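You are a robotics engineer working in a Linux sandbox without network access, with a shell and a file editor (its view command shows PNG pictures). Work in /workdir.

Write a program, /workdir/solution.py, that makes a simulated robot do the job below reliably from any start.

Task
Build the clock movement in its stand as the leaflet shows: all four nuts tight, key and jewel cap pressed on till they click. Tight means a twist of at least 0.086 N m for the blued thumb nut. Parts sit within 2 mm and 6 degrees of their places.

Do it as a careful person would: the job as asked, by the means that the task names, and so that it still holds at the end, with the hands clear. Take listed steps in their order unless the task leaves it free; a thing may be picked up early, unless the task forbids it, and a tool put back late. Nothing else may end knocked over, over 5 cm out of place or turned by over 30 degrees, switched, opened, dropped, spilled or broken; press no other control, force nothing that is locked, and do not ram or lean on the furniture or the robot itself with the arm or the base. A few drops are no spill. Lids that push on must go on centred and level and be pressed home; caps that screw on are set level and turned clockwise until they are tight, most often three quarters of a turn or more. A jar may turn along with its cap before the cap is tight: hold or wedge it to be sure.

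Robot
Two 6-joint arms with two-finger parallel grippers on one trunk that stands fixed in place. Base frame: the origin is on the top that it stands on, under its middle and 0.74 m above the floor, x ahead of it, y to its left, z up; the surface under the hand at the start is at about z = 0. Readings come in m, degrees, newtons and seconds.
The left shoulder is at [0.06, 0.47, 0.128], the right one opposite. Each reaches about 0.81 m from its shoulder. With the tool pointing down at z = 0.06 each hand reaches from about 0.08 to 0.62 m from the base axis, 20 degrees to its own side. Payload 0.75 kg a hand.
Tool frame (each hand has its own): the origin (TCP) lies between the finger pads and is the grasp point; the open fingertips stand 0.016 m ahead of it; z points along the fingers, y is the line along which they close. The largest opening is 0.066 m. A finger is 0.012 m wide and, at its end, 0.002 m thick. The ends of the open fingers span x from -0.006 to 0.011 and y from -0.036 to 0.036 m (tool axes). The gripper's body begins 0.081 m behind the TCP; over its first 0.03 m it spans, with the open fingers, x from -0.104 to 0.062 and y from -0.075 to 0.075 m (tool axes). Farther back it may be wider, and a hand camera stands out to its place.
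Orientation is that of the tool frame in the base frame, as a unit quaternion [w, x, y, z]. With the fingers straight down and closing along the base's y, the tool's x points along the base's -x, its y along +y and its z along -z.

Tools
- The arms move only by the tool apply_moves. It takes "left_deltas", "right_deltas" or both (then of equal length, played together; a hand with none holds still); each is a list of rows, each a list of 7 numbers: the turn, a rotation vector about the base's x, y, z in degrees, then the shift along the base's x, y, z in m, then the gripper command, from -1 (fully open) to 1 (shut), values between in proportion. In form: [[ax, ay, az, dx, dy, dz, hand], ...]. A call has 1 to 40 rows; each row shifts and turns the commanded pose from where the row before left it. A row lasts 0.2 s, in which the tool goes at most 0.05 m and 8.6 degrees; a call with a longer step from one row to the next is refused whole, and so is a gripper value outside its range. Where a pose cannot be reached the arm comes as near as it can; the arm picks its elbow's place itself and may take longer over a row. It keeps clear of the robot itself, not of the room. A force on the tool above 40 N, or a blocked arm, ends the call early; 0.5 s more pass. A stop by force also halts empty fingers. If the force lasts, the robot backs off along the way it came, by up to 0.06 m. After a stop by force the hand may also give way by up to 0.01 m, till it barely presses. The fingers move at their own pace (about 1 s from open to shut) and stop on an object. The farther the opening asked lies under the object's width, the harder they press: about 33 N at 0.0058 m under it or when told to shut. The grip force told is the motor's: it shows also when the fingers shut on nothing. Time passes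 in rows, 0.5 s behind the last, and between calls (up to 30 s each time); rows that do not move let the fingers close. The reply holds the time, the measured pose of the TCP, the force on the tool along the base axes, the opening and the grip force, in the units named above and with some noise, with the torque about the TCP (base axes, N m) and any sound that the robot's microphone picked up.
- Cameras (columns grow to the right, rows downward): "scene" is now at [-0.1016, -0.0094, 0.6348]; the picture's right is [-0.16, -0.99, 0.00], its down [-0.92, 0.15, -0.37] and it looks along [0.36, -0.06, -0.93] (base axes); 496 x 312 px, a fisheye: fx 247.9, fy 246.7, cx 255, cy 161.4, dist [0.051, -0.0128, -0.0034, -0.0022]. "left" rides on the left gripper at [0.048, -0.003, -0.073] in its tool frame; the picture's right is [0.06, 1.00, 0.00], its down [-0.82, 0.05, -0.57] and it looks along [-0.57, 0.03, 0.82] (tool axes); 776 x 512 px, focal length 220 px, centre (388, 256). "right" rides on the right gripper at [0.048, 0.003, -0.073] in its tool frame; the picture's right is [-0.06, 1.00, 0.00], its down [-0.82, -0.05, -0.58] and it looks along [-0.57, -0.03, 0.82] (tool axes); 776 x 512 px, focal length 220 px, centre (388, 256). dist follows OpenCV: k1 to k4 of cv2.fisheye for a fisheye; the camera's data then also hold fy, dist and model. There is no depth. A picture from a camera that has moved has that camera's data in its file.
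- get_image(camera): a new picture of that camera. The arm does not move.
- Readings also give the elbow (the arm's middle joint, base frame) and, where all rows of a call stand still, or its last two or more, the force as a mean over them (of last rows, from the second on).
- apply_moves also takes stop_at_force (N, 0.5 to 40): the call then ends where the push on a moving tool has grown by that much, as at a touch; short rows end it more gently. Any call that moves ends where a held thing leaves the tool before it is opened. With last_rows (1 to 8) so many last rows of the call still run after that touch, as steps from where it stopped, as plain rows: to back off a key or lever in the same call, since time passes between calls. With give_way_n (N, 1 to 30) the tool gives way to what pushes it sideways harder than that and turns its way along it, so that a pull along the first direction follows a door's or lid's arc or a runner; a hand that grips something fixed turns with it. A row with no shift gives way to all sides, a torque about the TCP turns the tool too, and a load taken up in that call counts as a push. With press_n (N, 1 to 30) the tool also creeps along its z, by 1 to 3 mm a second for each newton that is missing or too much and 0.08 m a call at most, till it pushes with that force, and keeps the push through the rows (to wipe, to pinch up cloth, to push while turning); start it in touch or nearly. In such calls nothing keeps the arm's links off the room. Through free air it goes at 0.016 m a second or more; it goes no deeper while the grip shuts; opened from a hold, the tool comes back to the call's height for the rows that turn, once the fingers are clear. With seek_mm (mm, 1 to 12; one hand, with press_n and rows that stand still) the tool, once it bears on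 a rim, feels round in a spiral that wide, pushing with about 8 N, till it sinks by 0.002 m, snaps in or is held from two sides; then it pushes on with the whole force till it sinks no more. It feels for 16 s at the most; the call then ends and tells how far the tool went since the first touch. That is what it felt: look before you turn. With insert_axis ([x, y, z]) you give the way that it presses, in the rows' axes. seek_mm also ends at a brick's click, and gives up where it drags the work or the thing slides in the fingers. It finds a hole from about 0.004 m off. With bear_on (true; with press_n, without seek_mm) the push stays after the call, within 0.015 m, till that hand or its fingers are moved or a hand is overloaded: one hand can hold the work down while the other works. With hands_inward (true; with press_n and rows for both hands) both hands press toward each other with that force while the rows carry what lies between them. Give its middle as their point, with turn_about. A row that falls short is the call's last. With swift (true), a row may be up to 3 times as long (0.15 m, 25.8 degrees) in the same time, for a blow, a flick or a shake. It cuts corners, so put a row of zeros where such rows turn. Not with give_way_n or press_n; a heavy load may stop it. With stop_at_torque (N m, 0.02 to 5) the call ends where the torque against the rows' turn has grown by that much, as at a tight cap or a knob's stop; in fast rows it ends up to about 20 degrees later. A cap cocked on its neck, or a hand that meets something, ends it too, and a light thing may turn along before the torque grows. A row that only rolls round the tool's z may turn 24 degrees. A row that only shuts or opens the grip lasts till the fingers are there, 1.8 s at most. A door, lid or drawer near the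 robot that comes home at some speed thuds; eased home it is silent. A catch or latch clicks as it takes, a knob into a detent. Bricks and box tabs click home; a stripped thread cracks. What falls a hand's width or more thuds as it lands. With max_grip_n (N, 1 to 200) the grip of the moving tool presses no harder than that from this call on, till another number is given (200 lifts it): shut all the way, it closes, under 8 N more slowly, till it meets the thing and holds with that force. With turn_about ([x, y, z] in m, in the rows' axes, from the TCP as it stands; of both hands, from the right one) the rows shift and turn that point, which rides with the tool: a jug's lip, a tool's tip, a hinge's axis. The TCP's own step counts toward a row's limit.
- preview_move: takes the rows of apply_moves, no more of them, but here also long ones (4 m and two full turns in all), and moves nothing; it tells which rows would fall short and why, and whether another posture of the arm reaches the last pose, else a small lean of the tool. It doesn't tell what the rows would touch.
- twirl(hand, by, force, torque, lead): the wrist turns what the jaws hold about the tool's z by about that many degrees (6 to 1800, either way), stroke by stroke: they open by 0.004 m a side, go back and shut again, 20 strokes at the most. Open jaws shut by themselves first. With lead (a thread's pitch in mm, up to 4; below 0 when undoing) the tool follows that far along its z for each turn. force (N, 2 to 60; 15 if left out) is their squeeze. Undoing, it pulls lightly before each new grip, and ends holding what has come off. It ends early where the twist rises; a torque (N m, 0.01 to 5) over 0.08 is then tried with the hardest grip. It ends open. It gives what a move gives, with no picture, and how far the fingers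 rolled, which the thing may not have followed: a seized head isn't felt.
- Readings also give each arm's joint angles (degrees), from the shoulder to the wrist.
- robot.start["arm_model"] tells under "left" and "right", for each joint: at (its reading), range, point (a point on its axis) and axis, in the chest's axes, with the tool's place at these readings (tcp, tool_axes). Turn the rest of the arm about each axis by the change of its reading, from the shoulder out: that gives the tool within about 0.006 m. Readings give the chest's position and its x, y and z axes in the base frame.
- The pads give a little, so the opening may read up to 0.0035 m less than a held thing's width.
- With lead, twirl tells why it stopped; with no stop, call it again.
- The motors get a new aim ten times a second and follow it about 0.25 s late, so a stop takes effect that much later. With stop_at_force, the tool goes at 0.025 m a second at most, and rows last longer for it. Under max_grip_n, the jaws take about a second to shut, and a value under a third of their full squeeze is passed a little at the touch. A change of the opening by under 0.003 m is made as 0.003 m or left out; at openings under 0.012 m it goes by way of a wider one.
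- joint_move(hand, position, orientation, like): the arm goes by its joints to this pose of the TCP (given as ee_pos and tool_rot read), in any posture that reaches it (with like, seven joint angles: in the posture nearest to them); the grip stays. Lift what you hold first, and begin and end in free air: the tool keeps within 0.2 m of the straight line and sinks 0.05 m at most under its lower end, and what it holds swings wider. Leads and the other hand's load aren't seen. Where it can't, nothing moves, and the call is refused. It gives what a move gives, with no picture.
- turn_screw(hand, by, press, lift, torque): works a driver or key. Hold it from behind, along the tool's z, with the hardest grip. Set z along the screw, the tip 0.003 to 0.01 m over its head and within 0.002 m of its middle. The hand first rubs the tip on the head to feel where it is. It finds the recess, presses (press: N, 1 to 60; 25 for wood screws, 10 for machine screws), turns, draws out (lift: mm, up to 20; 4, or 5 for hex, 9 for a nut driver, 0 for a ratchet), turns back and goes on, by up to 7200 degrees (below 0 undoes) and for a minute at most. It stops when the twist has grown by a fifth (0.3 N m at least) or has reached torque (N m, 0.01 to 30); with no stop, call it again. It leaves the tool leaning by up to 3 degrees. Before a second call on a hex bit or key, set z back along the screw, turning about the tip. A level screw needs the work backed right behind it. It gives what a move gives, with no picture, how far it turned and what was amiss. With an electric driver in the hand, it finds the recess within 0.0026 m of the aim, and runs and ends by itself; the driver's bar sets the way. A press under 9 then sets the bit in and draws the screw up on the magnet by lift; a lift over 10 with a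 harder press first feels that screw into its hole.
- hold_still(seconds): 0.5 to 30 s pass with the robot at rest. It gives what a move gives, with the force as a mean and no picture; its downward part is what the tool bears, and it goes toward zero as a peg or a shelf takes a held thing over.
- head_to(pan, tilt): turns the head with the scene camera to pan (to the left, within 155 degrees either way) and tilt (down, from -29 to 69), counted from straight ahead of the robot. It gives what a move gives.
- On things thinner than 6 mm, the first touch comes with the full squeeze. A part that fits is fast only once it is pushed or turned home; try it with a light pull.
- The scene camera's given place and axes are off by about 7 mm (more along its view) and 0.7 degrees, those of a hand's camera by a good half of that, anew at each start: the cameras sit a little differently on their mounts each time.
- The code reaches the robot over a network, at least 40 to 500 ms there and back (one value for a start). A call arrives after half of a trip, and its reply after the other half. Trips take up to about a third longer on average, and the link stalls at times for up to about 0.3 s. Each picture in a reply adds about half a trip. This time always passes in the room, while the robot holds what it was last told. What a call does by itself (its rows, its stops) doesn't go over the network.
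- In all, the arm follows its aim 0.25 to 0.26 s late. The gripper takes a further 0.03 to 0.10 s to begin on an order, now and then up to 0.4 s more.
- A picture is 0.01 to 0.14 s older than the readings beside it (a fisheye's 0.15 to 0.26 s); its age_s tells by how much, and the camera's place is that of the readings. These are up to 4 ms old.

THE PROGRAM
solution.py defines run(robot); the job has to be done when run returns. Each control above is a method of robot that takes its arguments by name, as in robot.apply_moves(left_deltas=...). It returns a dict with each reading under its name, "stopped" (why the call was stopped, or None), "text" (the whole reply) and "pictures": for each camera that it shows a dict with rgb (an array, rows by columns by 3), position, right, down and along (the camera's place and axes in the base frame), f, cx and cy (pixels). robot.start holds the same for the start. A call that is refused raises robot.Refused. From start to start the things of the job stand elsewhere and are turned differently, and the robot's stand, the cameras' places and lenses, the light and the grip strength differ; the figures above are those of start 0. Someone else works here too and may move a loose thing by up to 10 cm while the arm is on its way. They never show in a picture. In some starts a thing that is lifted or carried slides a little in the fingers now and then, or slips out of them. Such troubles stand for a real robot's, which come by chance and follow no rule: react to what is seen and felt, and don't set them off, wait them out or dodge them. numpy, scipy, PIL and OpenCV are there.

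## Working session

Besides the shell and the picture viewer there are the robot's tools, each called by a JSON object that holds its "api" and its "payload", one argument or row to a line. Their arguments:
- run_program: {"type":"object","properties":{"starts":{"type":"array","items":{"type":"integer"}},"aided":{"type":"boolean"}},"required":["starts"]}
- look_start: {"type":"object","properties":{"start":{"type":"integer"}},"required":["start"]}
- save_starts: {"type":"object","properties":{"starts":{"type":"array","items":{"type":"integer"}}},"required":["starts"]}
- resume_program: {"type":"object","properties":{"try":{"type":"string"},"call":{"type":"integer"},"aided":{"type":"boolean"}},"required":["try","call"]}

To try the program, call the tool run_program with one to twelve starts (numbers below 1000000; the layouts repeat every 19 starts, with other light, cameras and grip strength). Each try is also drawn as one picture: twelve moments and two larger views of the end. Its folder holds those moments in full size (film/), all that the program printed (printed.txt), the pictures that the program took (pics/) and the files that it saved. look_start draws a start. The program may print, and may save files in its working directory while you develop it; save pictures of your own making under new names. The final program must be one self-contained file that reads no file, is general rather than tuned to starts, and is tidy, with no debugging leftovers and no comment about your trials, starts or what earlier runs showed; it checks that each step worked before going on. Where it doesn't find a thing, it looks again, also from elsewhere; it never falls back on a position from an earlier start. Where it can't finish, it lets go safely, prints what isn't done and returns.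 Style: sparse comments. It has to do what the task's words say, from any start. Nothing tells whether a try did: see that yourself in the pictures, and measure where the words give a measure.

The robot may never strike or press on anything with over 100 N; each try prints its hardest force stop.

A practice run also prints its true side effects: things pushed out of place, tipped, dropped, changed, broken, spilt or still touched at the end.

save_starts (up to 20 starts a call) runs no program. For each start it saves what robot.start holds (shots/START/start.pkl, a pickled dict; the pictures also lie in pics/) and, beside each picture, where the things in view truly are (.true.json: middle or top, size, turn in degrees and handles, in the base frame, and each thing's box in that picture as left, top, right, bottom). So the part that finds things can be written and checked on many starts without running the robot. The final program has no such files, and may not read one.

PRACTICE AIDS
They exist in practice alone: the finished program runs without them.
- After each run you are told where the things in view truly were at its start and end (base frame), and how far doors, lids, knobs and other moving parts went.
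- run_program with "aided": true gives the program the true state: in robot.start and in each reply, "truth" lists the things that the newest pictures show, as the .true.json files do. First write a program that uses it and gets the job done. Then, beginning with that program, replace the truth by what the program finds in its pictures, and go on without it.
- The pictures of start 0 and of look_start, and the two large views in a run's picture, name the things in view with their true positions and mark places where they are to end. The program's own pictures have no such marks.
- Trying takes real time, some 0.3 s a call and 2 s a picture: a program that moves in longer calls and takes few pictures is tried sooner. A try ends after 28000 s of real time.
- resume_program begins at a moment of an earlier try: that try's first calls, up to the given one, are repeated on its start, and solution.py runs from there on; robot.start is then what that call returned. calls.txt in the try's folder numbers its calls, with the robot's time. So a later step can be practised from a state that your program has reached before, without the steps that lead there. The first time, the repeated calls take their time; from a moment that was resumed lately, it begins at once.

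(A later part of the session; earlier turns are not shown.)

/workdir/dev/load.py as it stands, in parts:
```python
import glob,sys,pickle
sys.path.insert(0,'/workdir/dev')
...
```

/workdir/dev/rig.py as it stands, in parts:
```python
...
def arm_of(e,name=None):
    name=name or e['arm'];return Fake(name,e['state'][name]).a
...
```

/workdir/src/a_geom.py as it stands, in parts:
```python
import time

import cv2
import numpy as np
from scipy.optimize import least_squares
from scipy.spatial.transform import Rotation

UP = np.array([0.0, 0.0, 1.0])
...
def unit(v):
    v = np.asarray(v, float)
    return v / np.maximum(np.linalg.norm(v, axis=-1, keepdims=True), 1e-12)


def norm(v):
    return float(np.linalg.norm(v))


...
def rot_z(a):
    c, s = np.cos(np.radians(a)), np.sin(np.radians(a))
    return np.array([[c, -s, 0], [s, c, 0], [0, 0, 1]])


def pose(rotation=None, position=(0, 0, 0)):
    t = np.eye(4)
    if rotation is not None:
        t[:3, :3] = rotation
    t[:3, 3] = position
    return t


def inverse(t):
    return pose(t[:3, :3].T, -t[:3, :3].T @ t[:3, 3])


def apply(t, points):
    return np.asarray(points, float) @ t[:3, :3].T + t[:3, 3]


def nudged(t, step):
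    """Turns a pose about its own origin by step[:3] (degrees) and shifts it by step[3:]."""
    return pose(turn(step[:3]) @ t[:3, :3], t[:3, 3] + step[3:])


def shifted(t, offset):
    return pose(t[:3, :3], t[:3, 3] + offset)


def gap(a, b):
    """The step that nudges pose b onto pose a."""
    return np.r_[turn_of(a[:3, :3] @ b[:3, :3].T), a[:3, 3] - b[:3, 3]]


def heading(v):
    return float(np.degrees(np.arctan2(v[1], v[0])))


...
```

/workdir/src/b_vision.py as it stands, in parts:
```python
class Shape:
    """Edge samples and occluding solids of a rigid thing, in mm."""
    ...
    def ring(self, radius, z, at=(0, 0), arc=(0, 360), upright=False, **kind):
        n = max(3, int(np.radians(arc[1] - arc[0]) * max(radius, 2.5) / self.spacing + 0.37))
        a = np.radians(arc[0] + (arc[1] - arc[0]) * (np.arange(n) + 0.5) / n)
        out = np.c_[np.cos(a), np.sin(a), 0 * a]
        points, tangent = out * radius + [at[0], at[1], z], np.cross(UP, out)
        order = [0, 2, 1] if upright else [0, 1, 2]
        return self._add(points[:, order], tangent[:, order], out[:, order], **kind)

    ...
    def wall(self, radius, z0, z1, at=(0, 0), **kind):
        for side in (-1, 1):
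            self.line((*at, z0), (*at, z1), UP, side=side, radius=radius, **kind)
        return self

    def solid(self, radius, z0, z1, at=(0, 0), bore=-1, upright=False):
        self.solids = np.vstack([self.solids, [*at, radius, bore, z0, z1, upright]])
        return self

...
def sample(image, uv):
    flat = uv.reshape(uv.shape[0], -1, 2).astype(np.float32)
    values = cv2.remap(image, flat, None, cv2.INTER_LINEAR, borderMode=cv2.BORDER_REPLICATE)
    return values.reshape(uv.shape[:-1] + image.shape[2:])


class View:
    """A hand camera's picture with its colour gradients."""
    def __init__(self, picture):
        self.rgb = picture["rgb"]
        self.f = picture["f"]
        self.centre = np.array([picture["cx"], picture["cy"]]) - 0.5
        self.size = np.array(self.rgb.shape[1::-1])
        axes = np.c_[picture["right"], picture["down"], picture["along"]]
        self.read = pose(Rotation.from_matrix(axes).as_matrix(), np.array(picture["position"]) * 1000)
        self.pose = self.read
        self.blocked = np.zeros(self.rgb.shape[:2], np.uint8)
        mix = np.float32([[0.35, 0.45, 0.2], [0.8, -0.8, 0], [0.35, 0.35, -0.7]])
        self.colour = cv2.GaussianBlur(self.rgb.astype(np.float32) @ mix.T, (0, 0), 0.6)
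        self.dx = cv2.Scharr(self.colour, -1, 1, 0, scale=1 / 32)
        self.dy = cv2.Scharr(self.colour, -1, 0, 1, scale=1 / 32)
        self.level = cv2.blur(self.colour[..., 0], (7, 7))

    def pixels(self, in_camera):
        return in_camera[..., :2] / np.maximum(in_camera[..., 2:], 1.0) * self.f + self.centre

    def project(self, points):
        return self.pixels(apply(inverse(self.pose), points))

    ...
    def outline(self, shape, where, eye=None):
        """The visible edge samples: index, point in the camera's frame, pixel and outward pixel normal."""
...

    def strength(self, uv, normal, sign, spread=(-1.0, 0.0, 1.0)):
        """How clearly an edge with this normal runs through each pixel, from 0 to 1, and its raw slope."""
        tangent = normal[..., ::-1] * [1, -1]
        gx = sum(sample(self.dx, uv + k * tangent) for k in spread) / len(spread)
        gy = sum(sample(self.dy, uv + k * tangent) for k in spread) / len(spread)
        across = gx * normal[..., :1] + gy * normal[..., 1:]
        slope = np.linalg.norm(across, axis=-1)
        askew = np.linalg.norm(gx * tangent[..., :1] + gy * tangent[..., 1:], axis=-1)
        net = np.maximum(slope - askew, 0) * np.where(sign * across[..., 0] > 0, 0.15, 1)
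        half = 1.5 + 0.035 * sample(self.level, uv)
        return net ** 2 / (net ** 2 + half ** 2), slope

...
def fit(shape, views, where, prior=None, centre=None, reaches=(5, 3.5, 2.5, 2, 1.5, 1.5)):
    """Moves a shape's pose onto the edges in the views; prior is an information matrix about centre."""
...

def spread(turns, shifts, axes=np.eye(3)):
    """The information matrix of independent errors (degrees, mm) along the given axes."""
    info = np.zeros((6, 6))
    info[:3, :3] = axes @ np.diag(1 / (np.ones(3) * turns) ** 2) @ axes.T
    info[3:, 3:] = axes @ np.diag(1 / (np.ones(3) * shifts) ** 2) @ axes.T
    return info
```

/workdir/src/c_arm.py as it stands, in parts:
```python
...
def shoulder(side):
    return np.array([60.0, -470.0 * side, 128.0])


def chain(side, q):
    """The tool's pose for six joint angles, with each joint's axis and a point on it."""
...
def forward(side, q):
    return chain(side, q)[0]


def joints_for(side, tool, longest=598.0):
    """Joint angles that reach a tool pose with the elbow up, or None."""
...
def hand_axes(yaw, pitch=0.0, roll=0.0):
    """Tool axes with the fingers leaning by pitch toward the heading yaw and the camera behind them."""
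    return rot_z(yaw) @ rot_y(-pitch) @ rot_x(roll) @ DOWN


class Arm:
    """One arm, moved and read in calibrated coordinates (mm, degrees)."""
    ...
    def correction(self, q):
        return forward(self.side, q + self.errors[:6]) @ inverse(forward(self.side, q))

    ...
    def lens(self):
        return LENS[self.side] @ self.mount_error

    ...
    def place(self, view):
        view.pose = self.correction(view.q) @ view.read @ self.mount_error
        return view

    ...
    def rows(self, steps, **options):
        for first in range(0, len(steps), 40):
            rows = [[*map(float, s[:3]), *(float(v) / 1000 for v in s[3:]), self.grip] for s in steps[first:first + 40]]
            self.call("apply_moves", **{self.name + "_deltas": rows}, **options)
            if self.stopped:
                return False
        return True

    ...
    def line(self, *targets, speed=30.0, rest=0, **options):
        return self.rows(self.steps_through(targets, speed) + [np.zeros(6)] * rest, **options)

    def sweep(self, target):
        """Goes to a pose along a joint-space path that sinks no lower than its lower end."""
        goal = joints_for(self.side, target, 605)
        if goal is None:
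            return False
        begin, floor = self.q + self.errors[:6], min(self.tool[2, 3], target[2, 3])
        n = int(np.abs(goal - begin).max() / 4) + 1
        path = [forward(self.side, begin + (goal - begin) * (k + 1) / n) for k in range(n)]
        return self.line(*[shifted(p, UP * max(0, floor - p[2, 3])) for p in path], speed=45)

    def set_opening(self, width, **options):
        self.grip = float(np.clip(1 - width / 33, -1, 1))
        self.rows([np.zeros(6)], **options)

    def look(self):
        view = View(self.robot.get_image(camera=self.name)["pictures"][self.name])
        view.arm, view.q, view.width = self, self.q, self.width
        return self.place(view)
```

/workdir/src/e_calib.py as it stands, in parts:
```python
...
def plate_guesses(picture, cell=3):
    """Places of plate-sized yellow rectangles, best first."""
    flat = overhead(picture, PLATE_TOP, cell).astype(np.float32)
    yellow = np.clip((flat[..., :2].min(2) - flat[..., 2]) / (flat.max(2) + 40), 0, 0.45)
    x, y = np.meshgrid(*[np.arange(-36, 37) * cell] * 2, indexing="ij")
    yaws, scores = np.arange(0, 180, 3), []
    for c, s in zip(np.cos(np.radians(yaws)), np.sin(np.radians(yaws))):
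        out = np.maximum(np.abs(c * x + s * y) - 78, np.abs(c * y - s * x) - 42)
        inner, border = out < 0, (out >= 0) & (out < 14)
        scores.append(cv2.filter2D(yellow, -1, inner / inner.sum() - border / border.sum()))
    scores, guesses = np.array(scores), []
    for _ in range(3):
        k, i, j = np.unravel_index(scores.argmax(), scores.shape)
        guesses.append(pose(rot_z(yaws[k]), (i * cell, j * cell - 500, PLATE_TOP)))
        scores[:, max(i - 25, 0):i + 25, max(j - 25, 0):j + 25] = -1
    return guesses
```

View /workdir/v/a.png

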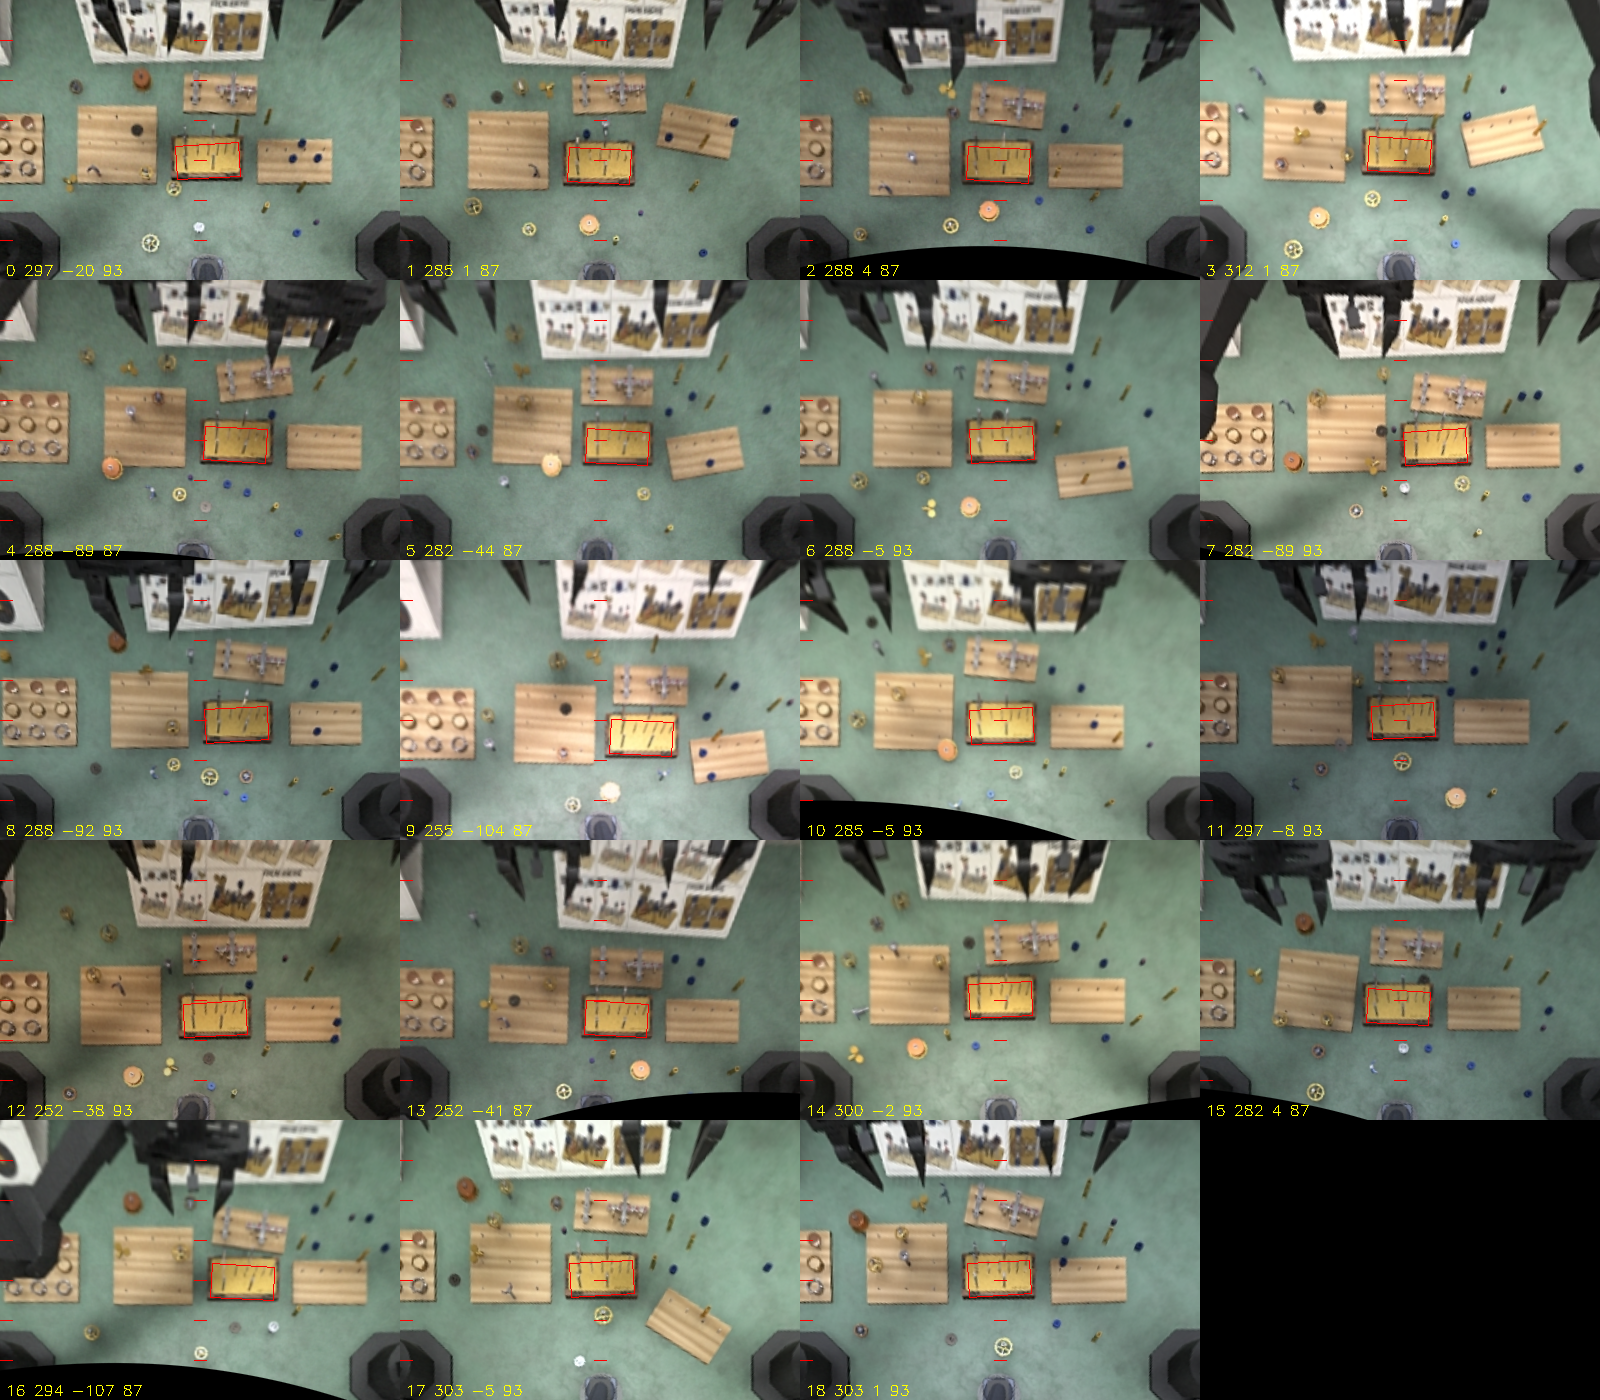

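```bash
cd /workdir; python - <<'E'
import re
s=open('src/b_vision.py').read()
s=s.replace('''        self.rgb = picture["rgb"]
''','''        self.rgb = picture["rgb"][:400].copy()
''')
s=s.replace('''        self.colour = cv2.GaussianBlur(self.rgb.astype(np.float32) @ mix.T, (0, 0), 0.6)
        self.dx = cv2.Scharr(self.colour, -1, 1, 0, scale=1 / 32)
        self.dy = cv2.Scharr(self.colour, -1, 0, 1, scale=1 / 32)
        self.level = cv2.blur(self.colour[..., 0], (7, 7))
''','''        colour = cv2.GaussianBlur(cv2.transform(self.rgb.astype(np.float32), mix), (0, 0), 0.6)
        self.dx = cv2.Scharr(colour, -1, 1, 0).astype(np.int16)
        self.dy = cv2.Scharr(colour, -1, 0, 1).astype(np.int16)
        self.level = cv2.blur(colour[..., 0], (7, 7)).astype(np.uint8)

    def mask_fingers(self, lens, width):
        for side in (-1, 1):
            corners = np.array(FINGER_OUTLINE) * [1, side, 1] + [0, side * width / 2, 0]
            uv = self.pixels(apply(inverse(lens), corners))
            below = [[uv[-1, 0], 2000], [uv[0, 0], 2000]]
            cv2.fillPoly(self.blocked, [np.vstack([uv, below]).round().astype(np.int32)], 1)
        self.blocked = cv2.dilate(self.blocked, np.ones((5, 5)))

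    @functools.cached_property
    def edge_maps(self):
        """Edge clarity for eight directions of the normal, widened by a pixel or two."""
        dx, dy = self.dx.astype(np.float32) / 32, self.dy.astype(np.float32) / 32
        ones = np.ones((1, 3), np.float32)
        xx, xy, yy = (cv2.blur(cv2.transform(a * b, ones), (2, 2), anchor=(k, k))
                      for k, (a, b) in zip((0, 0, 0), ((dx, dx), (dx, dy), (dy, dy))))
        half, maps = (1.5 + np.float32(0.035) * self.level) ** 2, []
        for a in np.arange(8) * np.pi / 8:
            c, s = float(np.cos(a)), float(np.sin(a))
            across = np.maximum(c * c * xx + 2 * c * s * xy + s * s * yy, 0)
            net = np.maximum(np.sqrt(across) - 1.5 * np.sqrt(np.maximum(xx + yy - across, 0)), 0) ** 2
            clarity = (255 * net / (net + half)).astype(np.uint8) * (1 - self.blocked)
            maps.append(cv2.GaussianBlur(clarity, (0, 0), 0.8))
        return np.array(maps)
''')
s=s.replace('''        xx, xy, yy = (cv2.blur(cv2.transform(a * b, ones), (2, 2), anchor=(k, k))
                      for k, (a, b) in zip((0, 0, 0), ((dx, dx), (dx, dy), (dy, dy))))
''','''        xx, xy, yy = (cv2.GaussianBlur(cv2.transform(p, ones), (3, 3), 0.6) for p in (dx * dx, dx * dy, dy * dy))
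''')
s=s.replace('''        gx = sum(sample(self.dx, uv + k * tangent) for k in spread) / len(spread)
        gy = sum(sample(self.dy, uv + k * tangent) for k in spread) / len(spread)
''','''        gx = sum(sample(self.dx, uv + k * tangent) for k in (-1, 0, 1)) / 96
        gy = sum(sample(self.dy, uv + k * tangent) for k in (-1, 0, 1)) / 96
''').replace(", sign, spread=(-1.0, 0.0, 1.0)):",", sign):")
s=s.replace('''def spread(''','''def scan(shape, views, where, offsets):
    """A quick edge score of the shape shifted by each of the offsets."""
    total, count = np.zeros(len(offsets)), 1e-6
    for view in views:
        _, _, uv, normal, weight = view.outline(shape, where)
        if weight.sum() < 0.15 * shape.rows[:, 12].sum():
            continue
        moved = view.project(where[:3, 3] + offsets) - view.project(where[:3, 3])
        at = np.clip(uv + moved[:, None] + 0.5, 0, view.size - 1).astype(int)
        direction = np.round(np.arctan2(normal[:, 1], normal[:, 0]) * 8 / np.pi).astype(int) % 8
        total += view.edge_maps[direction, at[..., 1], at[..., 0]] @ weight / 255
        count += weight.sum()
    return total / count


def lattice(radius, step):
    k = np.arange(-(radius // step), radius // step + 1) * step
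    points = np.array([(x, y, 0) for x in k for y in k], float)
    return points[np.hypot(points[:, 0], points[:, 1]) <= radius]


def spread(''')
open('src/b_vision.py','w').write(s)
s=open('src/a_geom.py').read()
s=s.replace('import time\n','import functools\nimport itertools\n').replace('from scipy.optimize import least_squares\n','')
s+='''

def sideways(axes):
    """Applies a rotation to both halves of a step."""
    return np.kron(np.eye(2), axes[:3, :3])


def lever(arm):
    """Carries a step over to a point that lies arm away."""
    carry = np.eye(6)
    carry[3:, :3] = np.radians(np.cross(np.eye(3), arm)).T
    return carry
'''
open('src/a_geom.py','w').write(s.replace('sideways','both_halves'))
s=open('src/c_arm.py').read()
s=s.replace('''        view.arm, view.q, view.width = self, self.q, self.width
        return self.place(view)''','''        return self.adopt(view)

    def adopt(self, view):
        view.arm, view.q, view.width = self, self.q, self.width
        view.mask_fingers(self.lens, self.width)
        return self.place(view)''')
open('src/c_arm.py','w').write(s)
s=open('src/e_calib.py').read()
s=s.replace("inner, border = out < 0, (out >= 0) & (out < 14)","inner = np.clip(0.5 - out / cell, 0, 1)\n        border = np.clip(0.5 - (out - 14) / cell, 0, 1) - inner")
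s+='''

class Calibration:
    """Joint offsets and camera mounts of both arms, with the plate's pose, from what the hand cameras see."""

    def __init__(self, arms):
        self.arms, self.plate, self.pending = arms, np.eye(4), []
        deviations = np.r_[[2.5] * 6, [0.5] * 3, 3, 3, 6]
        self.cover = np.diag(np.r_[deviations, deviations, 0.15, 0.15, 8, 40, 40, 0.4] ** 2)
        self.held = (np.zeros(24), self.plate, self.cover)

    def restart(self, plate):
        self.plate, self.pending = plate, []
        self.held = (self.held[0], plate, self.held[2])
        self.solve()

    def columns(self, arm):
        return slice(12 * self.arms.index(arm), 12 * self.arms.index(arm) + 12)

    def slopes(self, arm, q, eye, point):
        """How a pose at the point, measured from this eye, changes with the arm's errors."""
        _, axes, pivots = chain(arm.side, q + arm.errors[:6])
        axes, pivots = np.vstack([axes, eye[:3, :3].T]), np.vstack([pivots, [eye[:3, 3]] * 3])
        slopes, mine = np.zeros((6, 30)), np.zeros((6, 12))
        mine[:, :9] = np.c_[axes, np.radians(np.cross(axes, point - pivots))].T
        mine[3:, 9:] = eye[:3, :3]
        slopes[:, self.columns(arm)] = mine
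        return slopes

    def plate_terms(self, arm, q, eye):
        slopes = self.slopes(arm, q, eye, self.plate[:3, 3])
        slopes[:, 24:] = -np.eye(6)
        carry = lever(self.plate[:3, 3] - eye[:3, 3])
        return slopes, carry @ np.diag([0.05] * 3 + [0.2] * 3) ** 2 @ carry.T

    def expected(self, view):
        """The information that is had of the plate's pose in this view before it is looked at."""
        slopes, noise = self.plate_terms(view.arm, view.q, view.pose)
        return np.linalg.inv(slopes @ self.cover @ slopes.T + noise)

    def add_plate(self, view, found, prior):
        back = both_halves(view.pose).T
        cover = back @ np.linalg.inv(found.info - prior + np.eye(6) * 1e-3) @ back.T * FIT_DOUBT
        arm, q, read, seen = view.arm, view.q, view.read, inverse(view.pose) @ found.pose

        def terms():
            eye = arm.correction(q) @ read @ arm.mount_error
            slopes, noise = self.plate_terms(arm, q, eye)
            return gap(eye @ seen, self.plate), slopes, noise + both_halves(eye) @ cover @ both_halves(eye).T
        self.pending.append(terms)

    def add_fingers(self, view):
        arm, bare, shape = view.arm, copy.copy(view), finger_shape(view.width)
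        bare.pose, bare.blocked = arm.lens, np.zeros_like(view.blocked)
        bare.__dict__.pop("edge_maps", None)
        found = fit(shape, [bare], np.eye(4), spread(2, 8), reaches=(24, 16, 10, 6, 4, 2.5, 1.5, 1.5))
        if found.score < 0.6:
            return False
        seen, cover = inverse(bare.pose) @ found.pose, np.linalg.inv(found.info) * FIT_DOUBT

        def terms():
            slopes = self.slopes(arm, arm.q, arm.lens, np.zeros(3))
            slopes[:, self.columns(arm)][:, :6] = 0
            return gap(arm.lens @ seen, np.eye(4)), slopes, cover + np.diag([0.2] * 3 + [0.2] * 3) ** 2
        self.pending.append(terms)
        return True

    def solve(self, rounds=4):
        errors, plate, cover = self.held
        prior = np.linalg.inv(cover)
        for k in range(rounds):
            drift = np.r_[np.concatenate([arm.errors for arm in self.arms]) - errors, gap(self.plate, plate)]
            info, pull = prior.copy(), prior @ drift
            for terms in self.pending:
                miss, slopes, noise = terms()
                weight = np.linalg.inv(noise)
                weight /= 1 + (k > 0) * miss @ weight @ miss / 20
                info += slopes.T @ weight @ slopes
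                pull += slopes.T @ weight @ miss
            self.cover = np.linalg.inv(info)
            step = -self.cover @ pull
            self.plate = nudged(self.plate, step[24:])
            for arm in self.arms:
                arm.errors = arm.errors + step[self.columns(arm)]

    def commit(self, slide=0.0):
        """Keeps what is known as the new prior; the plate may since have slid by about this much."""
        self.cover = self.cover + np.diag(np.r_[np.zeros(26), slide / 2, slide, slide, 0] ** 2)
        self.held, self.pending = (np.concatenate([arm.errors for arm in self.arms]), self.plate, self.cover), []

    def gain(self, arm, tool):
        """How much a picture of the plate from this pose would tell."""
        eye = tool @ arm.lens
        slopes, noise = self.plate_terms(arm, joints_for(arm.side, tool), eye)
        far = (norm(eye[:3, 3] - self.plate[:3, 3]) / 150) ** 2
        noise = noise + np.diag(np.r_[0.12, 0.12, 0.06, 0.15, 0.15, 0.3] * far) ** 2
        return np.linalg.slogdet(np.eye(6) + np.linalg.solve(noise, slopes @ self.cover @ slopes.T))[1]
'''
open('src/e_calib.py','w').write('FIT_DOUBT = 4.0\n\n\n'+s)
s=open('src/a_geom.py').read();open('src/a_geom.py','w').write('import copy\n'+s)
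E
cat > src/d_shapes.py <<'E'
PLATE_TOP = 24.0
ARBOR = (-50.2, 0.0)
PINS = [(-22.0, 0.0), (2.66, 0.0), (24.3, 0.0), (43.45, 0.0), (62.5, 0.0)]
STUDS = [(x, y) for x in (-50.2, 13.5) for y in (-33.1, 33.1)]
FINGER_OUTLINE = [(-25.2, 6.6, -50), (-1.6, 0, 15.2), (7.3, 0.1, 15.5), (8.2, 1.7, 15.5), (17.2, 21.2, -29),
                  (25.5, 19, -38), (25.5, 200, -38)]


def finger_shape(width):
    shape = Shape(1.3)
    for side in (-1, 1):
        for a, b, outward in (((6.4, 0.11, 15.43), (-0.7, 0.01, 15.22), (0, -side, 0)),
                              ((-2.3, 0.2, 13.2), (-22.9, 5.96, -43.5), (0, -side, 0)),
                              ((8.5, 2.27, 14.04), (15.03, 16.49, -18.23), (1, 0, 0))):
            shape.line(*[(x, side * (width / 2 + y), z) for x, y, z in (a, b)], outward, sign=-1)
    return shape


def plate_shape(pins=True):
    shape, long, wide, corner = Shape(2.0), 78, 42, 8.2
    for k in (-1, 1):
        shape.line((corner - long, k * wide, 0), (long - corner, k * wide, 0), (0, k, 0), sign=1)
        shape.line((k * long, corner - wide, 0), (k * long, wide - corner, 0), (k, 0, 0), sign=1)
        shape.line((-80, k * 49.85, -5), (80, k * 49.85, -5), (0, k, 0), weight=0.5)
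        shape.line((k * 87.75, -44, -5), (k * 87.75, 44, -5), (k, 0, 0), weight=0.5)
    for (i, j), start in zip(((1, 1), (-1, 1), (-1, -1), (1, -1)), (0, 90, 180, 270)):
        shape.ring(corner, 0, (i * (long - corner), j * (wide - corner)), (start, start + 90), sign=1)
    posts = [(ARBOR, 2.25, 62, 1.45), (PINS[4], 1.27, 57.7, 0.7)]
    posts += [(at, 1.27, 43.1, 0.7) for at in PINS[:4]] + [(at, 2.25, 53, 1.6) for at in STUDS]
    for at, radius, height, tip in posts * pins:
        shape.wall(radius, 1, 38, at).ring(radius, 0, at, sign=-1).ring(tip, height, at, weight=2)
        shape.solid(radius, 0, height - 1.5, at).solid(tip, 0, height, at)
    return shape


PLATE, PLATE_RIM = plate_shape(), plate_shape(False)
E
python - <<'E'
import pickle;print({k:round(float(v),2) for k,v in pickle.load(open('/workdir/dev/c1.pkl','rb'))[2].items()})
E
cat > src/g_job.py <<'E'
STILL = np.zeros(6)
TRAVEL = 165.0


def aimed(arm, point, axes, distance, row=140):
    """The tool's pose that shows a point at this distance and picture row."""
    ray = arm.lens[:3, :3] @ unit([0, (row - 256) / 220, 1])
    return pose(axes, np.array(point, float) - axes @ (arm.lens[:3, 3] + distance * ray))


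class Bench:
    """Both arms, their calibration and the plate."""

    def __init__(self, robot):
        self.robot = robot
        self.arms = [Arm(robot, name, self.take) for name in ("right", "left")]
        self.calibration = Calibration(self.arms)
        self.built = PLATE

    def take(self, reply):
        for arm in self.arms:
            arm.take(reply)

    @property
    def plate(self):
        return self.calibration.plate

    def other(self, arm):
        return self.arms[arm is self.arms[0]]

    def park(self, arm):
        home = pose(hand_axes(40 * arm.side), (290, -340 * arm.side, 230))
        if norm(gap(home, arm.tool)[3:]) > 40:
            self.travel(arm, home)

    def travel(self, arm, target, level=TRAVEL):
        """Rises, crosses over and comes down on the target."""
        here = arm.tool
        route = [shifted(here, UP * (level - here[2, 3]))] if here[2, 3] < level - 10 else []
        over = shifted(target, UP * max(0, level - target[2, 3]))
        arm.line(*route, *arm.arc(route[0] if route else here, over), target, speed=40)
        return not arm.stopped and norm(gap(target, arm.tool)[3:]) < 25

    def look(self, arm):
        arm.rows([STILL] * 2)
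        return arm.look()

    def see_plate(self, view):
        """Finds the plate in a view and lets the calibration learn from it."""
        expected = self.calibration.expected(view)
        doubt = np.sqrt(np.diag(np.linalg.inv(expected))[3:].sum())
        prior, starts = expected / 25, [self.plate]
        if doubt > 2:
            offsets, starts = lattice(min(3 * doubt, 60), 1.5), []
            for yaw, rise in itertools.product(*[(0,) if doubt < 8 else (-1, 0, 1)] * 2):
                where = nudged(self.plate, np.array([0, 0, 3.5 * yaw, 0, 0, 9 * rise]))
                scores = scan(PLATE_RIM, [view], where, offsets)
                starts.append((scores.max(), shifted(where, offsets[scores.argmax()])))
            starts = [fit(PLATE_RIM, [view], where, prior, self.plate, (10, 7, 5, 3, 2)).pose
                      for _, where in sorted(starts, key=lambda s: -s[0])[:3]]
        found = max((fit(self.built, [view], where, prior, self.plate) for where in starts), key=lambda f: f.score)
        return found, prior

    def learn_from(self, view):
        found, prior = self.see_plate(view)
        if found.score < 0.42 or found.seen < 0.3:
            return False
        self.calibration.add_plate(view, found, prior)
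        self.calibration.solve()
        view.arm.place(view)
        return True

    def plate_looks(self, arm):
        middle = self.plate[:3, 3] + UP * 10
        ahead = heading(middle - shoulder(arm.side))
        for yaw, pitch, roll, distance, row in itertools.product((-70, -35, 0, 35, 70), (-15, 5, 25, 40), (-20, 0, 20),
                                                                 (150, 190, 240), (100, 150)):
            tool = aimed(arm, middle, hand_axes(ahead + yaw, pitch, roll), distance, row)
            q = joints_for(arm.side, tool, 585)
            if q is not None and q[4] > 25 and abs(q[3]) < 70 and tool[2, 3] > 125 and (tool @ arm.lens)[2, 3] > 135:
                yield tool

    def find_plate(self):
        arm = self.arms[0]
        for pan, tilt in ((0, 66), (20, 55), (-20, 55)):
            self.take(self.robot.head_to(pan=pan, tilt=tilt))
            for guess in plate_guesses(self.robot.get_image(camera="scene")["pictures"]["scene"]):
                middle = guess[:3, 3]
                if not self.travel(arm, aimed(arm, middle, hand_axes(heading(middle - shoulder(1)) - 40, 20), 210, 125)):
                    continue
                view, scores = self.look(arm), []
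                ways = [guess @ pose(rot_z(half)) for half in (0, 180)]
                for way in ways:
                    self.calibration.restart(way)
                    scores.append(self.see_plate(view)[0].score)
                self.calibration.restart(ways[np.argmax(scores)])
                print('plate',middle,scores)
                if self.learn_from(view):
                    return
        raise Unfinished("the plate was not found")

    def calibrate(self):
        for arm in self.arms:
            self.park(arm)
            for _ in range(2):
                self.calibration.add_fingers(self.look(arm))
                self.calibration.solve()
        self.calibration.commit()
        self.find_plate()
        for arm in self.arms:
            self.park(self.other(arm))
            looks, good = list(self.plate_looks(arm)), 0
            looks.sort(key=lambda tool: abs(tool[2, 3] - 170) + 200 * abs(tool[2, 2] + 0.92))
            for attempt in range(min(20, len(looks))):
                gains = [self.calibration.gain(arm, tool) for tool in (looks if good else looks[:1])]
                if self.travel(arm, looks.pop(int(np.argmax(gains))), 140):
                    view = self.look(arm)
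                    good += self.learn_from(view)
                    if good < 4:
                        self.calibration.add_fingers(view)
                if good == 9:
                    break
            if good < 4:
                raise Unfinished(f"the {arm.name} arm could not be calibrated")
        self.calibration.solve()
        self.calibration.commit()


class Unfinished(Exception):
    pass
E
python - <<'E'
s=open('/workdir/src/c_arm.py').read()
a=s.index('    def sweep(');b=s.index('    def set_opening')
s=s[:a]+'''    def arc(self, begin, end):
        """Poses along a joint-space path that sinks no lower than its lower end."""
        first, last = (joints_for(self.side, tool, 605) for tool in (begin, end))
        if last is None:
            return [end]
        first = self.q + self.errors[:6] if first is None else first
        n, floor = int(np.abs(last - first).max() / 4) + 1, min(begin[2, 3], end[2, 3])
        path = [forward(self.side, first + (last - first) * (k + 1) / n) for k in range(n)]
        return [shifted(tool, UP * max(0, floor - tool[2, 3])) for tool in path]

    def sweep(self, target):
        return self.line(*self.arc(self.tool, target), speed=45)

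'''+s[b:]
open('/workdir/src/c_arm.py','w').write(s)
E
cat >> dev/rig.py <<'E'
LOG=[]
def record(b):
    """log every hand picture of a Bench"""
    def look(s):
        r=s.robot.get_image(camera=s.name);p=dict(r['pictures'][s.name]);b.truth=r.get('truth')
        v=s.adopt(View(p));p['rgb']=cv2.imencode('.png',p['rgb'][:400])[1]
        LOG.append(dict(tag=getattr(b,'tag',''),arm=s.name,pic=p,truth=r.get('truth'),plate=b.plate.copy(),state={a.name:dict(q=a.q,read=a.read,width=a.width,errors=a.errors.copy()) for a in b.arms}))
        v.index=len(LOG)-1
        return v
    Arm.look=look
def save_log(extra=None): pickle.dump((LOG,extra),open('log.pkl','wb'))
def view_of(e,errors=None):
    a=arm_of(e);p=dict(e['pic'])
    if errors is not None: a.errors=errors[e['arm']]
    if p['rgb'].ndim<3: p['rgb']=cv2.imdecode(p['rgb'],1)
    return a.adopt(View(p))
def zoom(v,P,r,size=380,label='',gamma=.8):
    c=v.project(np.array(P,float));d=apply(inverse(v.pose),P)[2];R=r*v.f/d;s=size/(2*R)
    M=np.array([[s,0,-(c[0]-R)*s],[0,s,-(c[1]-R)*s]]);im=cv2.warpAffine(v.rgb[...,::-1].copy(),M,(size,size),flags=cv2.INTER_CUBIC)
    im=(255*(im/255.)**gamma).astype(np.uint8);cv2.putText(im,label,(3,14),0,0.5,(0,0,255));return im
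E
sed -i 's/^import glob,sys,pickle/import glob,sys,pickle,time\nfrom scipy.optimize import least_squares/' dev/load.py
cat > solution.py <<'E'
import sys; sys.path.insert(0,'/workdir/dev')
from rig import *
def run(robot):
    b=Bench(robot);record(b)
    see=b.see_plate
    def see2(v):
        t=time.process_time();F,p=see(v);print(v.arm.name,v.q.round(),'score %.2f seen %.2f'%(F.score,F.seen),gap(F.pose,b.plate),'%.1fs'%(time.process_time()-t));return F,p
    b.see_plate=see2
    com=b.calibration.commit
    def com2(*a):
        print('chi2',np.array([m@np.linalg.solve(n,m) for m,s,n in (t() for t in b.calibration.pending)]).round());com(*a)
    b.calibration.commit=com2
    try: b.calibrate()
    finally:
        for a in b.arms: print(a.errors,np.sqrt(np.diag(b.calibration.cover))[b.calibration.columns(a)])
        print(gap(b.plate,pose(rot_z(-90))));save_log()
E
```

```text
{'a': 78.0, 'b': 41.92, 'r': 8.22, 'sa': 87.75, 'sb': 49.84, 'sz': -4.96, 'x0': -50.19, 'x1': -21.99, 'x2': 2.66, 'x3': 24.31, 'x4': 43.45, 'x5': 62.5, 'ys': 33.09, 'xa': -50.23, 'xb': 13.48, 'h0': 61.87, 'h1': 43.1, 'h5': 57.73, 'hs': 53.05, 'r0': 2.3, 'r1': 1.33, 'rs': 2.29, 'rt': 2.42, 't0': 1.45, 't1': 0.7, 'ts': 1.6}
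```

{"api": "run_program", "payload": {
  "starts": [0,9]
}}

```text
start 0: the program ran to its end; ended at 207 s after 76 calls; force stops 0; side effects: none; picture: runs/008_start0/film.png
truly, at the start (base frame, m): spring barrel middle [0.487, 0.16, 0.01], turned 86.0 degrees; large clock wheel middle [0.081, 0.137, 0.019], turned 92.0 degrees; medium clock wheel middle [0.212, 0.08, 0.019], turned -45.0 degrees; small clock wheel middle [0.243, 0.143, 0.027], turned -128.0 degrees; escape wheel middle [0.115, 0.019, 0.019], turned -104.0 degrees; pallet anchor middle [0.247, 0.266, 0.027], turned -11.0 degrees; brass pillar middle [0.362, -0.071, 0.019], turned 58.0 degrees; brass pillar middle [0.385, -0.147, 0.019], turned -130.0 degrees; brass pillar middle [0.215, -0.227, 0.019], turned -177.0 degrees; straight bridge middle [0.454, 0.028, 0.02], turned -92.0 degrees; cross bridge middle [0.451, -0.069, 0.021], turned -92.0 degrees; ratchet wheel middle [0.361, 0.172, 0.012], turned 174.0 degrees; balance wheel middle [0.473, 0.326, 0.005], turned 71.0 degrees; blued thumb nut middle [0.286, -0.208, 0.014], turned 103.0 degrees; blued thumb nut middle [0.287, -0.268, 0.014], turned 71.0 degrees; blued thumb nut middle [0.323, -0.23, 0.014], turned 120.0 degrees
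truly, at the end (base frame, m): spring barrel middle [0.487, 0.16, 0.01], turned 86.0 degrees; large clock wheel middle [0.081, 0.137, 0.019], turned 92.0 degrees; medium clock wheel middle [0.212, 0.08, 0.019], turned -45.0 degrees; small clock wheel middle [0.243, 0.143, 0.027], turned -128.0 degrees; escape wheel middle [0.115, 0.019, 0.019], turned -104.0 degrees; pallet anchor middle [0.247, 0.266, 0.027], turned -11.0 degrees; brass pillar middle [0.362, -0.071, 0.019], turned 58.0 degrees; brass pillar middle [0.385, -0.147, 0.019], turned -130.0 degrees; brass pillar middle [0.165, -0.141, 0.019], turned -171.0 degrees; brass pillar middle [0.215, -0.227, 0.019], turned -177.0 degrees; straight bridge middle [0.454, 0.028, 0.02], turned -92.0 degrees; cross bridge middle [0.451, -0.069, 0.021], turned -92.0 degrees; ratchet wheel middle [0.361, 0.172, 0.012], turned 174.0 degrees; balance wheel middle [0.473, 0.326, 0.005], turned 71.0 degrees; blued thumb nut middle [0.109, -0.221, 0.006], turned -142.0 degrees; blued thumb nut middle [0.286, -0.208, 0.014], turned 103.0 degrees
17.  69.  52.] score 0.74 seen 0.72 [  0.34   1.93   1.62 -18.14  19.3   -4.07] 0.7s
plate [300. -20.  24.] [np.float64(0.3889374401618042), np.float64(0.7417257028123909)]
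right [ 70.  17.  82. -17.  69.  52.] score 0.74 seen 0.72 [  0.34   1.93   1.62 -18.14  19.3   -4.07] 0.7s
right [44. 24. 69. 26. 80. 51.] score 0.73 seen 0.73 [ 1.72 -1.44 -0.9   5.24  2.55  4.18] 0.1s
right [  42.   11.  106.   53.   51. -116.] score 0.69 seen 0.76 [0.03 0.13 0.05 0.28 0.62 0.13] 0.0s
right [ 81.  26.  75. -22.  72. -53.] score 0.80 seen 0.63 [-0.01 -0.16  0.06  0.08 -0.07 -0.06] 0.0s
right [ 84.  12. 106. -47.  52. 109.] score 0.67 seen 0.79 [ 0.05 -0.07  0.18 -0.15 -0.37  0.56] 0.0s
right [ 39.  28.  81.  49.  76. -82.] score 0.68 seen 0.74 [-0.23  0.01  0.01 -0.15  0.12 -0.43] 0.0s
right [ 78.  43.  45. -21.  98. -30.] score 0.72 seen 0.71 [-0.05 -0.19 -0.01 -0.   -0.2  -0.14] 0.0s
right [ 81.  11. 104. -45.  52. 104.] score 0.66 seen 0.79 [ 0.02 -0.25  0.13 -0.31 -0.22  0.42] 0.0s
right [  46.    9.  103.   50.   54. -107.] score 0.68 seen 0.70 [-0.14  0.02 -0.02 -0.02  0.14 -0.26] 0.0s
right [49. 44. 43. 27. 99. 23.] score 0.75 seen 0.71 [-0.03 -0.07 -0.06  0.02 -0.49 -0.22] 0.0s
left [43. 28. 66. 23. 82. 50.] score 0.77 seen 0.77 [-0.14 -2.99 -0.48 -5.82  2.37 -6.76] 0.8s
left [ 83.  13. 103. -53.  48. 109.] score 0.66 seen 0.80 [ 0.65  0.43  0.22  0.03  2.2  -1.55] 0.1s
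left [  48.   12.   99.   46.   51. -105.] score 0.75 seen 0.70 [ 0.14 -0.05  0.02  0.71 -0.66  0.7 ] 0.0s
left [ 82.  31.  68. -26.  73. -52.] score 0.80 seen 0.62 [ 0.12  0.36  0.05 -0.36 -0.15  0.16] 0.0s
left [ 87.  31.  76. -47.  76.  75.] score 0.67 seen 0.81 [ 0.06  0.35  0.04 -0.51  0.31  0.24] 0.0s
left [ 48.  10. 108.  50.  39. -60.] score 0.67 seen 0.63 [ 0.13  0.    0.19  0.35 -0.12 -0.08] 0.0s
left [ 81.  10. 108. -52.  39.  55.] score 0.71 seen 0.74 [ 0.08  0.1   0.03 -0.05 -0.09  0.28] 0.0s
left [ 42.  30.  76.  44.  75. -79.] score 0.72 seen 0.74 [ 0.08  0.07  0.04 -0.07 -0.32 -0.11] 0.0s
left [ 85.  33.  70. -42.  80.  96.] score 0.69 seen 0.82 [ 0.07  0.09  0.11 -0.09  0.18  0.13] 0.0s
chi2 [2. 4. 1. 2. 1. 1. 1. 4. 3. 1. 7. 3. 3. 5. 1. 1. 1. 2. 1. 3. 4. 2. 1. 1. 1.]
[ 1.37  0.37 -0.91 -3.06  1.21  2.97  0.07 -0.22  0.25 -1.59  3.1   6.51] [0.05 0.06 0.07 0.03 0.04 0.14 0.04 0.08 0.09 0.16 0.13 0.13]
[-0.91 -0.25  0.19  1.36  1.81  2.05  0.21 -0.01 -0.04  0.4  -0.06 -1.49] [0.04 0.06 0.07 0.03 0.04 0.14 0.05 0.09 0.1  0.19 0.13 0.13]
[ -0.1   -0.18   0.4  287.05   0.16  24.9 ]

start 9: the program ran to its end; ended at 212 s after 76 calls; force stops 0; side effects: none; picture: runs/008_start9/film.png
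truly, at the start (base frame, m): spring barrel middle [0.105, -0.025, 0.01], turned 119.0 degrees; large clock wheel middle [0.413, 0.103, 0.019], turned -91.0 degrees; medium clock wheel middle [0.069, 0.066, 0.019], turned 76.0 degrees; small clock wheel middle [0.279, 0.267, 0.019], turned -2.0 degrees; escape wheel middle [0.21, 0.262, 0.019], turned 122.0 degrees; pallet anchor middle [0.143, -0.149, 0.019], turned -178.0 degrees; brass pillar middle [0.233, -0.275, 0.027], turned 69.0 degrees; brass pillar middle [0.367, -0.287, 0.019], turned 39.0 degrees; brass pillar middle [0.454, -0.129, 0.019], turned -146.0 degrees; brass pillar middle [0.311, -0.416, 0.019], turned 93.0 degrees; straight bridge middle [0.366, -0.062, 0.02], turned -91.0 degrees; cross bridge middle [0.364, -0.159, 0.021], turned -91.0 degrees; ratchet wheel middle [0.305, 0.084, 0.012], turned -144.0 degrees; balance wheel middle [0.195, 0.089, 0.013], turned 19.0 degrees; blued thumb nut middle [0.364, -0.328, 0.006], turned -84.0 degrees; blued thumb nut middle [0.197, -0.248, 0.014], turned 6.0 degrees
truly, at the end (base frame, m): spring barrel middle [0.105, -0.025, 0.01], turned 119.0 degrees; large clock wheel middle [0.413, 0.103, 0.019], turned -91.0 degrees; medium clock wheel middle [0.069, 0.066, 0.019], turned 76.0 degrees; small clock wheel middle [0.279, 0.267, 0.019], turned -2.0 degrees; pallet anchor middle [0.143, -0.149, 0.019], turned -178.0 degrees; brass pillar middle [0.233, -0.275, 0.027], turned 69.0 degrees; brass pillar middle [0.367, -0.287, 0.019], turned 39.0 degrees; brass pillar middle [0.454, -0.129, 0.019], turned -146.0 degrees; brass pillar middle [0.311, -0.416, 0.019], turned 93.0 degrees; straight bridge middle [0.366, -0.062, 0.02], turned -91.0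 degrees; cross bridge middle [0.364, -0.159, 0.021], turned -91.0 degrees; ratchet wheel middle [0.305, 0.084, 0.012], turned -144.0 degrees; balance wheel middle [0.195, 0.089, 0.013], turned 19.0 degrees; blued thumb nut middle [0.364, -0.328, 0.006], turned -84.0 degrees; blued thumb nut middle [0.197, -0.248, 0.014], turned 6.0 degrees; blued thumb nut middle [0.29, -0.26, 0.006], turned 22.0 degrees
core 0.75 seen 0.72 [-1.9  -0.67 -0.33 -7.35 -0.06  0.94] 0.6s
plate [ 255. -107.   24.] [np.float64(0.4076020738094595), np.float64(0.7544228547457438)]
right [ 71.   0. 105. -18.  63.  56.] score 0.75 seen 0.72 [-1.9  -0.67 -0.33 -7.35 -0.06  0.94] 0.6s
right [38.  6. 97. 24. 76. 40.] score 0.79 seen 0.74 [-0.82  0.04  0.31 -0.91 -1.98 -1.83] 0.1s
right [  44.   13.  101.   41.   74. -106.] score 0.72 seen 0.67 [0.12 0.08 0.12 0.5  0.64 0.3 ] 0.0s
right [ 84.  13. 102. -44.  73. 106.] score 0.68 seen 0.68 [ 0.31  0.19  0.14 -0.6  -0.09 -0.07] 0.0s
right [ 49.  -0. 120.  46.  46. -81.] score 0.70 seen 0.60 [ 0.06  0.06  0.08  0.23  0.34 -0.03] 0.0s
right [ 79.  -1. 121. -49.  45.  82.] score 0.67 seen 0.69 [ 0.07  0.11 -0.18  0.1  -0.17 -0.17] 0.0s
right [ 69.  46.  40.  -6. 121. -62.] score 0.77 seen 0.71 [ 0.06  0.05  0.03 -0.1   0.67  0.31] 0.0s
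right [ 54.  12.  98.  26.  70. -90.] score 0.74 seen 0.60 [-0.06 -0.05  0.09  0.06 -0.13  0.24] 0.0s
right [ 74.  12.  96. -28.  73.  89.] score 0.68 seen 0.60 [ 0.04  0.09  0.07 -0.39  0.03  0.29] 0.0s
right [ 87.  11.  99. -27.  70. -40.] score 0.80 seen 0.62 [ 0.08  0.33  0.02 -0.18  0.38 -0.19] 0.0s
left [ 86.  39.  46. -22.  88. -59.] score 0.76 seen 0.70 [ -2.86   0.31   0.47 -14.13 -19.81   0.78] 0.7s
left [ 60.  26.  81.  44.  51. -94.] score 0.71 seen 0.72 [-0.02 -0.54  1.12  0.42  2.82 -0.98] 0.1s
left [ 89.  25.  82. -46.  55. 101.] score 0.69 seen 0.79 [ 0.43 -0.33  0.15  1.58  1.67 -0.68] 0.0s
left [60. 44. 47. 24. 79. 59.] score 0.76 seen 0.70 [-0.22 -0.36  0.28  0.41 -1.09  1.  ] 0.0s
left [ 91.  49.  41. -39.  86.  89.] score 0.65 seen 0.82 [ 0.12  0.04  0.01  0.37 -0.07  0.13] 0.0s
left [ 53.  47.  49.  45.  82. -64.] score 0.68 seen 0.74 [ 0.05 -0.06  0.02 -0.06 -0.84  0.71] 0.0s
left [ 59.  21.  91.  44.  39. -47.] score 0.72 seen 0.71 [ 0.09 -0.24  0.08  0.    0.5  -0.63] 0.0s
left [ 86.  24.  83. -45.  52.  98.] score 0.70 seen 0.71 [ 0.13 -0.08  0.16 -0.36  0.23 -0.18] 0.0s
left [ 86.  44.  46. -22.  80. -57.] score 0.78 seen 0.71 [ 0.28  0.03  0.16  0.24 -0.32  0.48] 0.0s
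chi2 [ 2. 17.  2.  1.  1.  3.  2.  2.  5. 15.  0.  4. 16.  3.  0.  4.  1.  2.  1.  4.  1.  7.  3.  3.  7.]
[ 0.19 -0.37  0.66  1.31 -1.98 -0.67  0.06 -0.27  0.07 -1.19 -1.19  0.56] [0.06 0.07 0.08 0.03 0.05 0.15 0.04 0.09 0.1  0.18 0.13 0.12]
[-0.88 -0.31  0.31 -0.51  2.6  -1.31  0.18  0.13 -0.19  2.23  0.59 -7.33] [0.05 0.06 0.08 0.03 0.05 0.15 0.05 0.09 0.1  0.21 0.14 0.14]
[  0.09  -0.03   0.93 240.63 -96.96  24.13]
```

```bash
cd /workdir; python - <<'E'
s=open('src/g_job.py').read()
s=s.replace("                print('plate',middle,scores)\n","")
s=s.replace('''

class Unfinished''','''
    def survey_poses(self, arm):
        """Looks that cover this arm's half of the bench, in a short round."""
        poses = []
        for column, x in enumerate(np.linspace(70, self.plate[0, 3] + 205, 4)):
            for y in np.linspace(-40, 420, 4)[::(-1) ** (column + 1)]:
                spot = np.array([x, -y * arm.side, 0])
                if norm(spot[:2] - shoulder(arm.side)[:2]) < 150:
                    continue
                ahead = heading(spot - shoulder(arm.side))
                for pitch, row in ((20, 105), (32, 105), (5, 105), (-10, 105), (-20, 80)):
                    tool = aimed(arm, spot, hand_axes(ahead, pitch), 190 / np.cos(np.radians(pitch + (row - 105) / 5)), row)
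                    if joints_for(arm.side, tool, 585) is not None:
                        poses.append(shifted(tool, UP * max(0, 125 - tool[2, 3])))
                        break
        return poses


class Unfinished''')
open('src/g_job.py','w').write(s)
E
cat > solution.py <<'E'
import sys; sys.path.insert(0,'/workdir/dev')
from rig import *
def run(robot):
    b=Bench(robot);record(b);b.tag='cal';b.calibrate();things=[]
    def note():
        for t in b.truth or []:
            if not any(t['name']==u['name'] and norm(np.subtract(t['centre'],u['centre']))<.01 for u in things): things.append(t)
    for e in LOG: b.truth=e['truth'];note()
    b.tag='survey'
    for arm in b.arms[::-1]:
        b.park(b.other(arm))
        for T in b.survey_poses(arm):
            ok=b.travel(arm,T,125);v=b.look(arm);note()
            if not ok: print('short',T[:3,3],gap(T,arm.tool))
    print(len(things),[(t['name'],t['centre']) for t in things if t['name'] in('winding key','jewel cap','pillar plate')])
    seen=set()
    for t in sorted(things,key=lambda t:t['centre'][1]):
        if t['name'] in seen or t['name']=='pillar plate': continue
        seen.add(t['name']);P=np.array(t['centre'])*1000;arm=b.arms[int(P[1]>0)];b.park(b.other(arm));b.tag=t['name'];n=0
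        low=112 if (np.abs(P-b.plate[:3,3])[:2]<[120,150]).all() else 66
        for yaw,pitch in ((-75,5),(-60,30),(-25,15),(0,38),(25,0),(30,28),(70,15),(110,0),(-120,0)):
            for d in (90,100,115,130,150,170,190):
                T=aimed(arm,P,hand_axes(heading(P-shoulder(arm.side))+yaw,pitch),d,130)
                if T[2,3]>low: break
            if joints_for(arm.side,T,590) is None: continue
            if b.travel(arm,T,130): b.look(arm);n+=1
        print(t['name'],n,end='; ')
    save_log(things)
E
```

```text
(no output)
```

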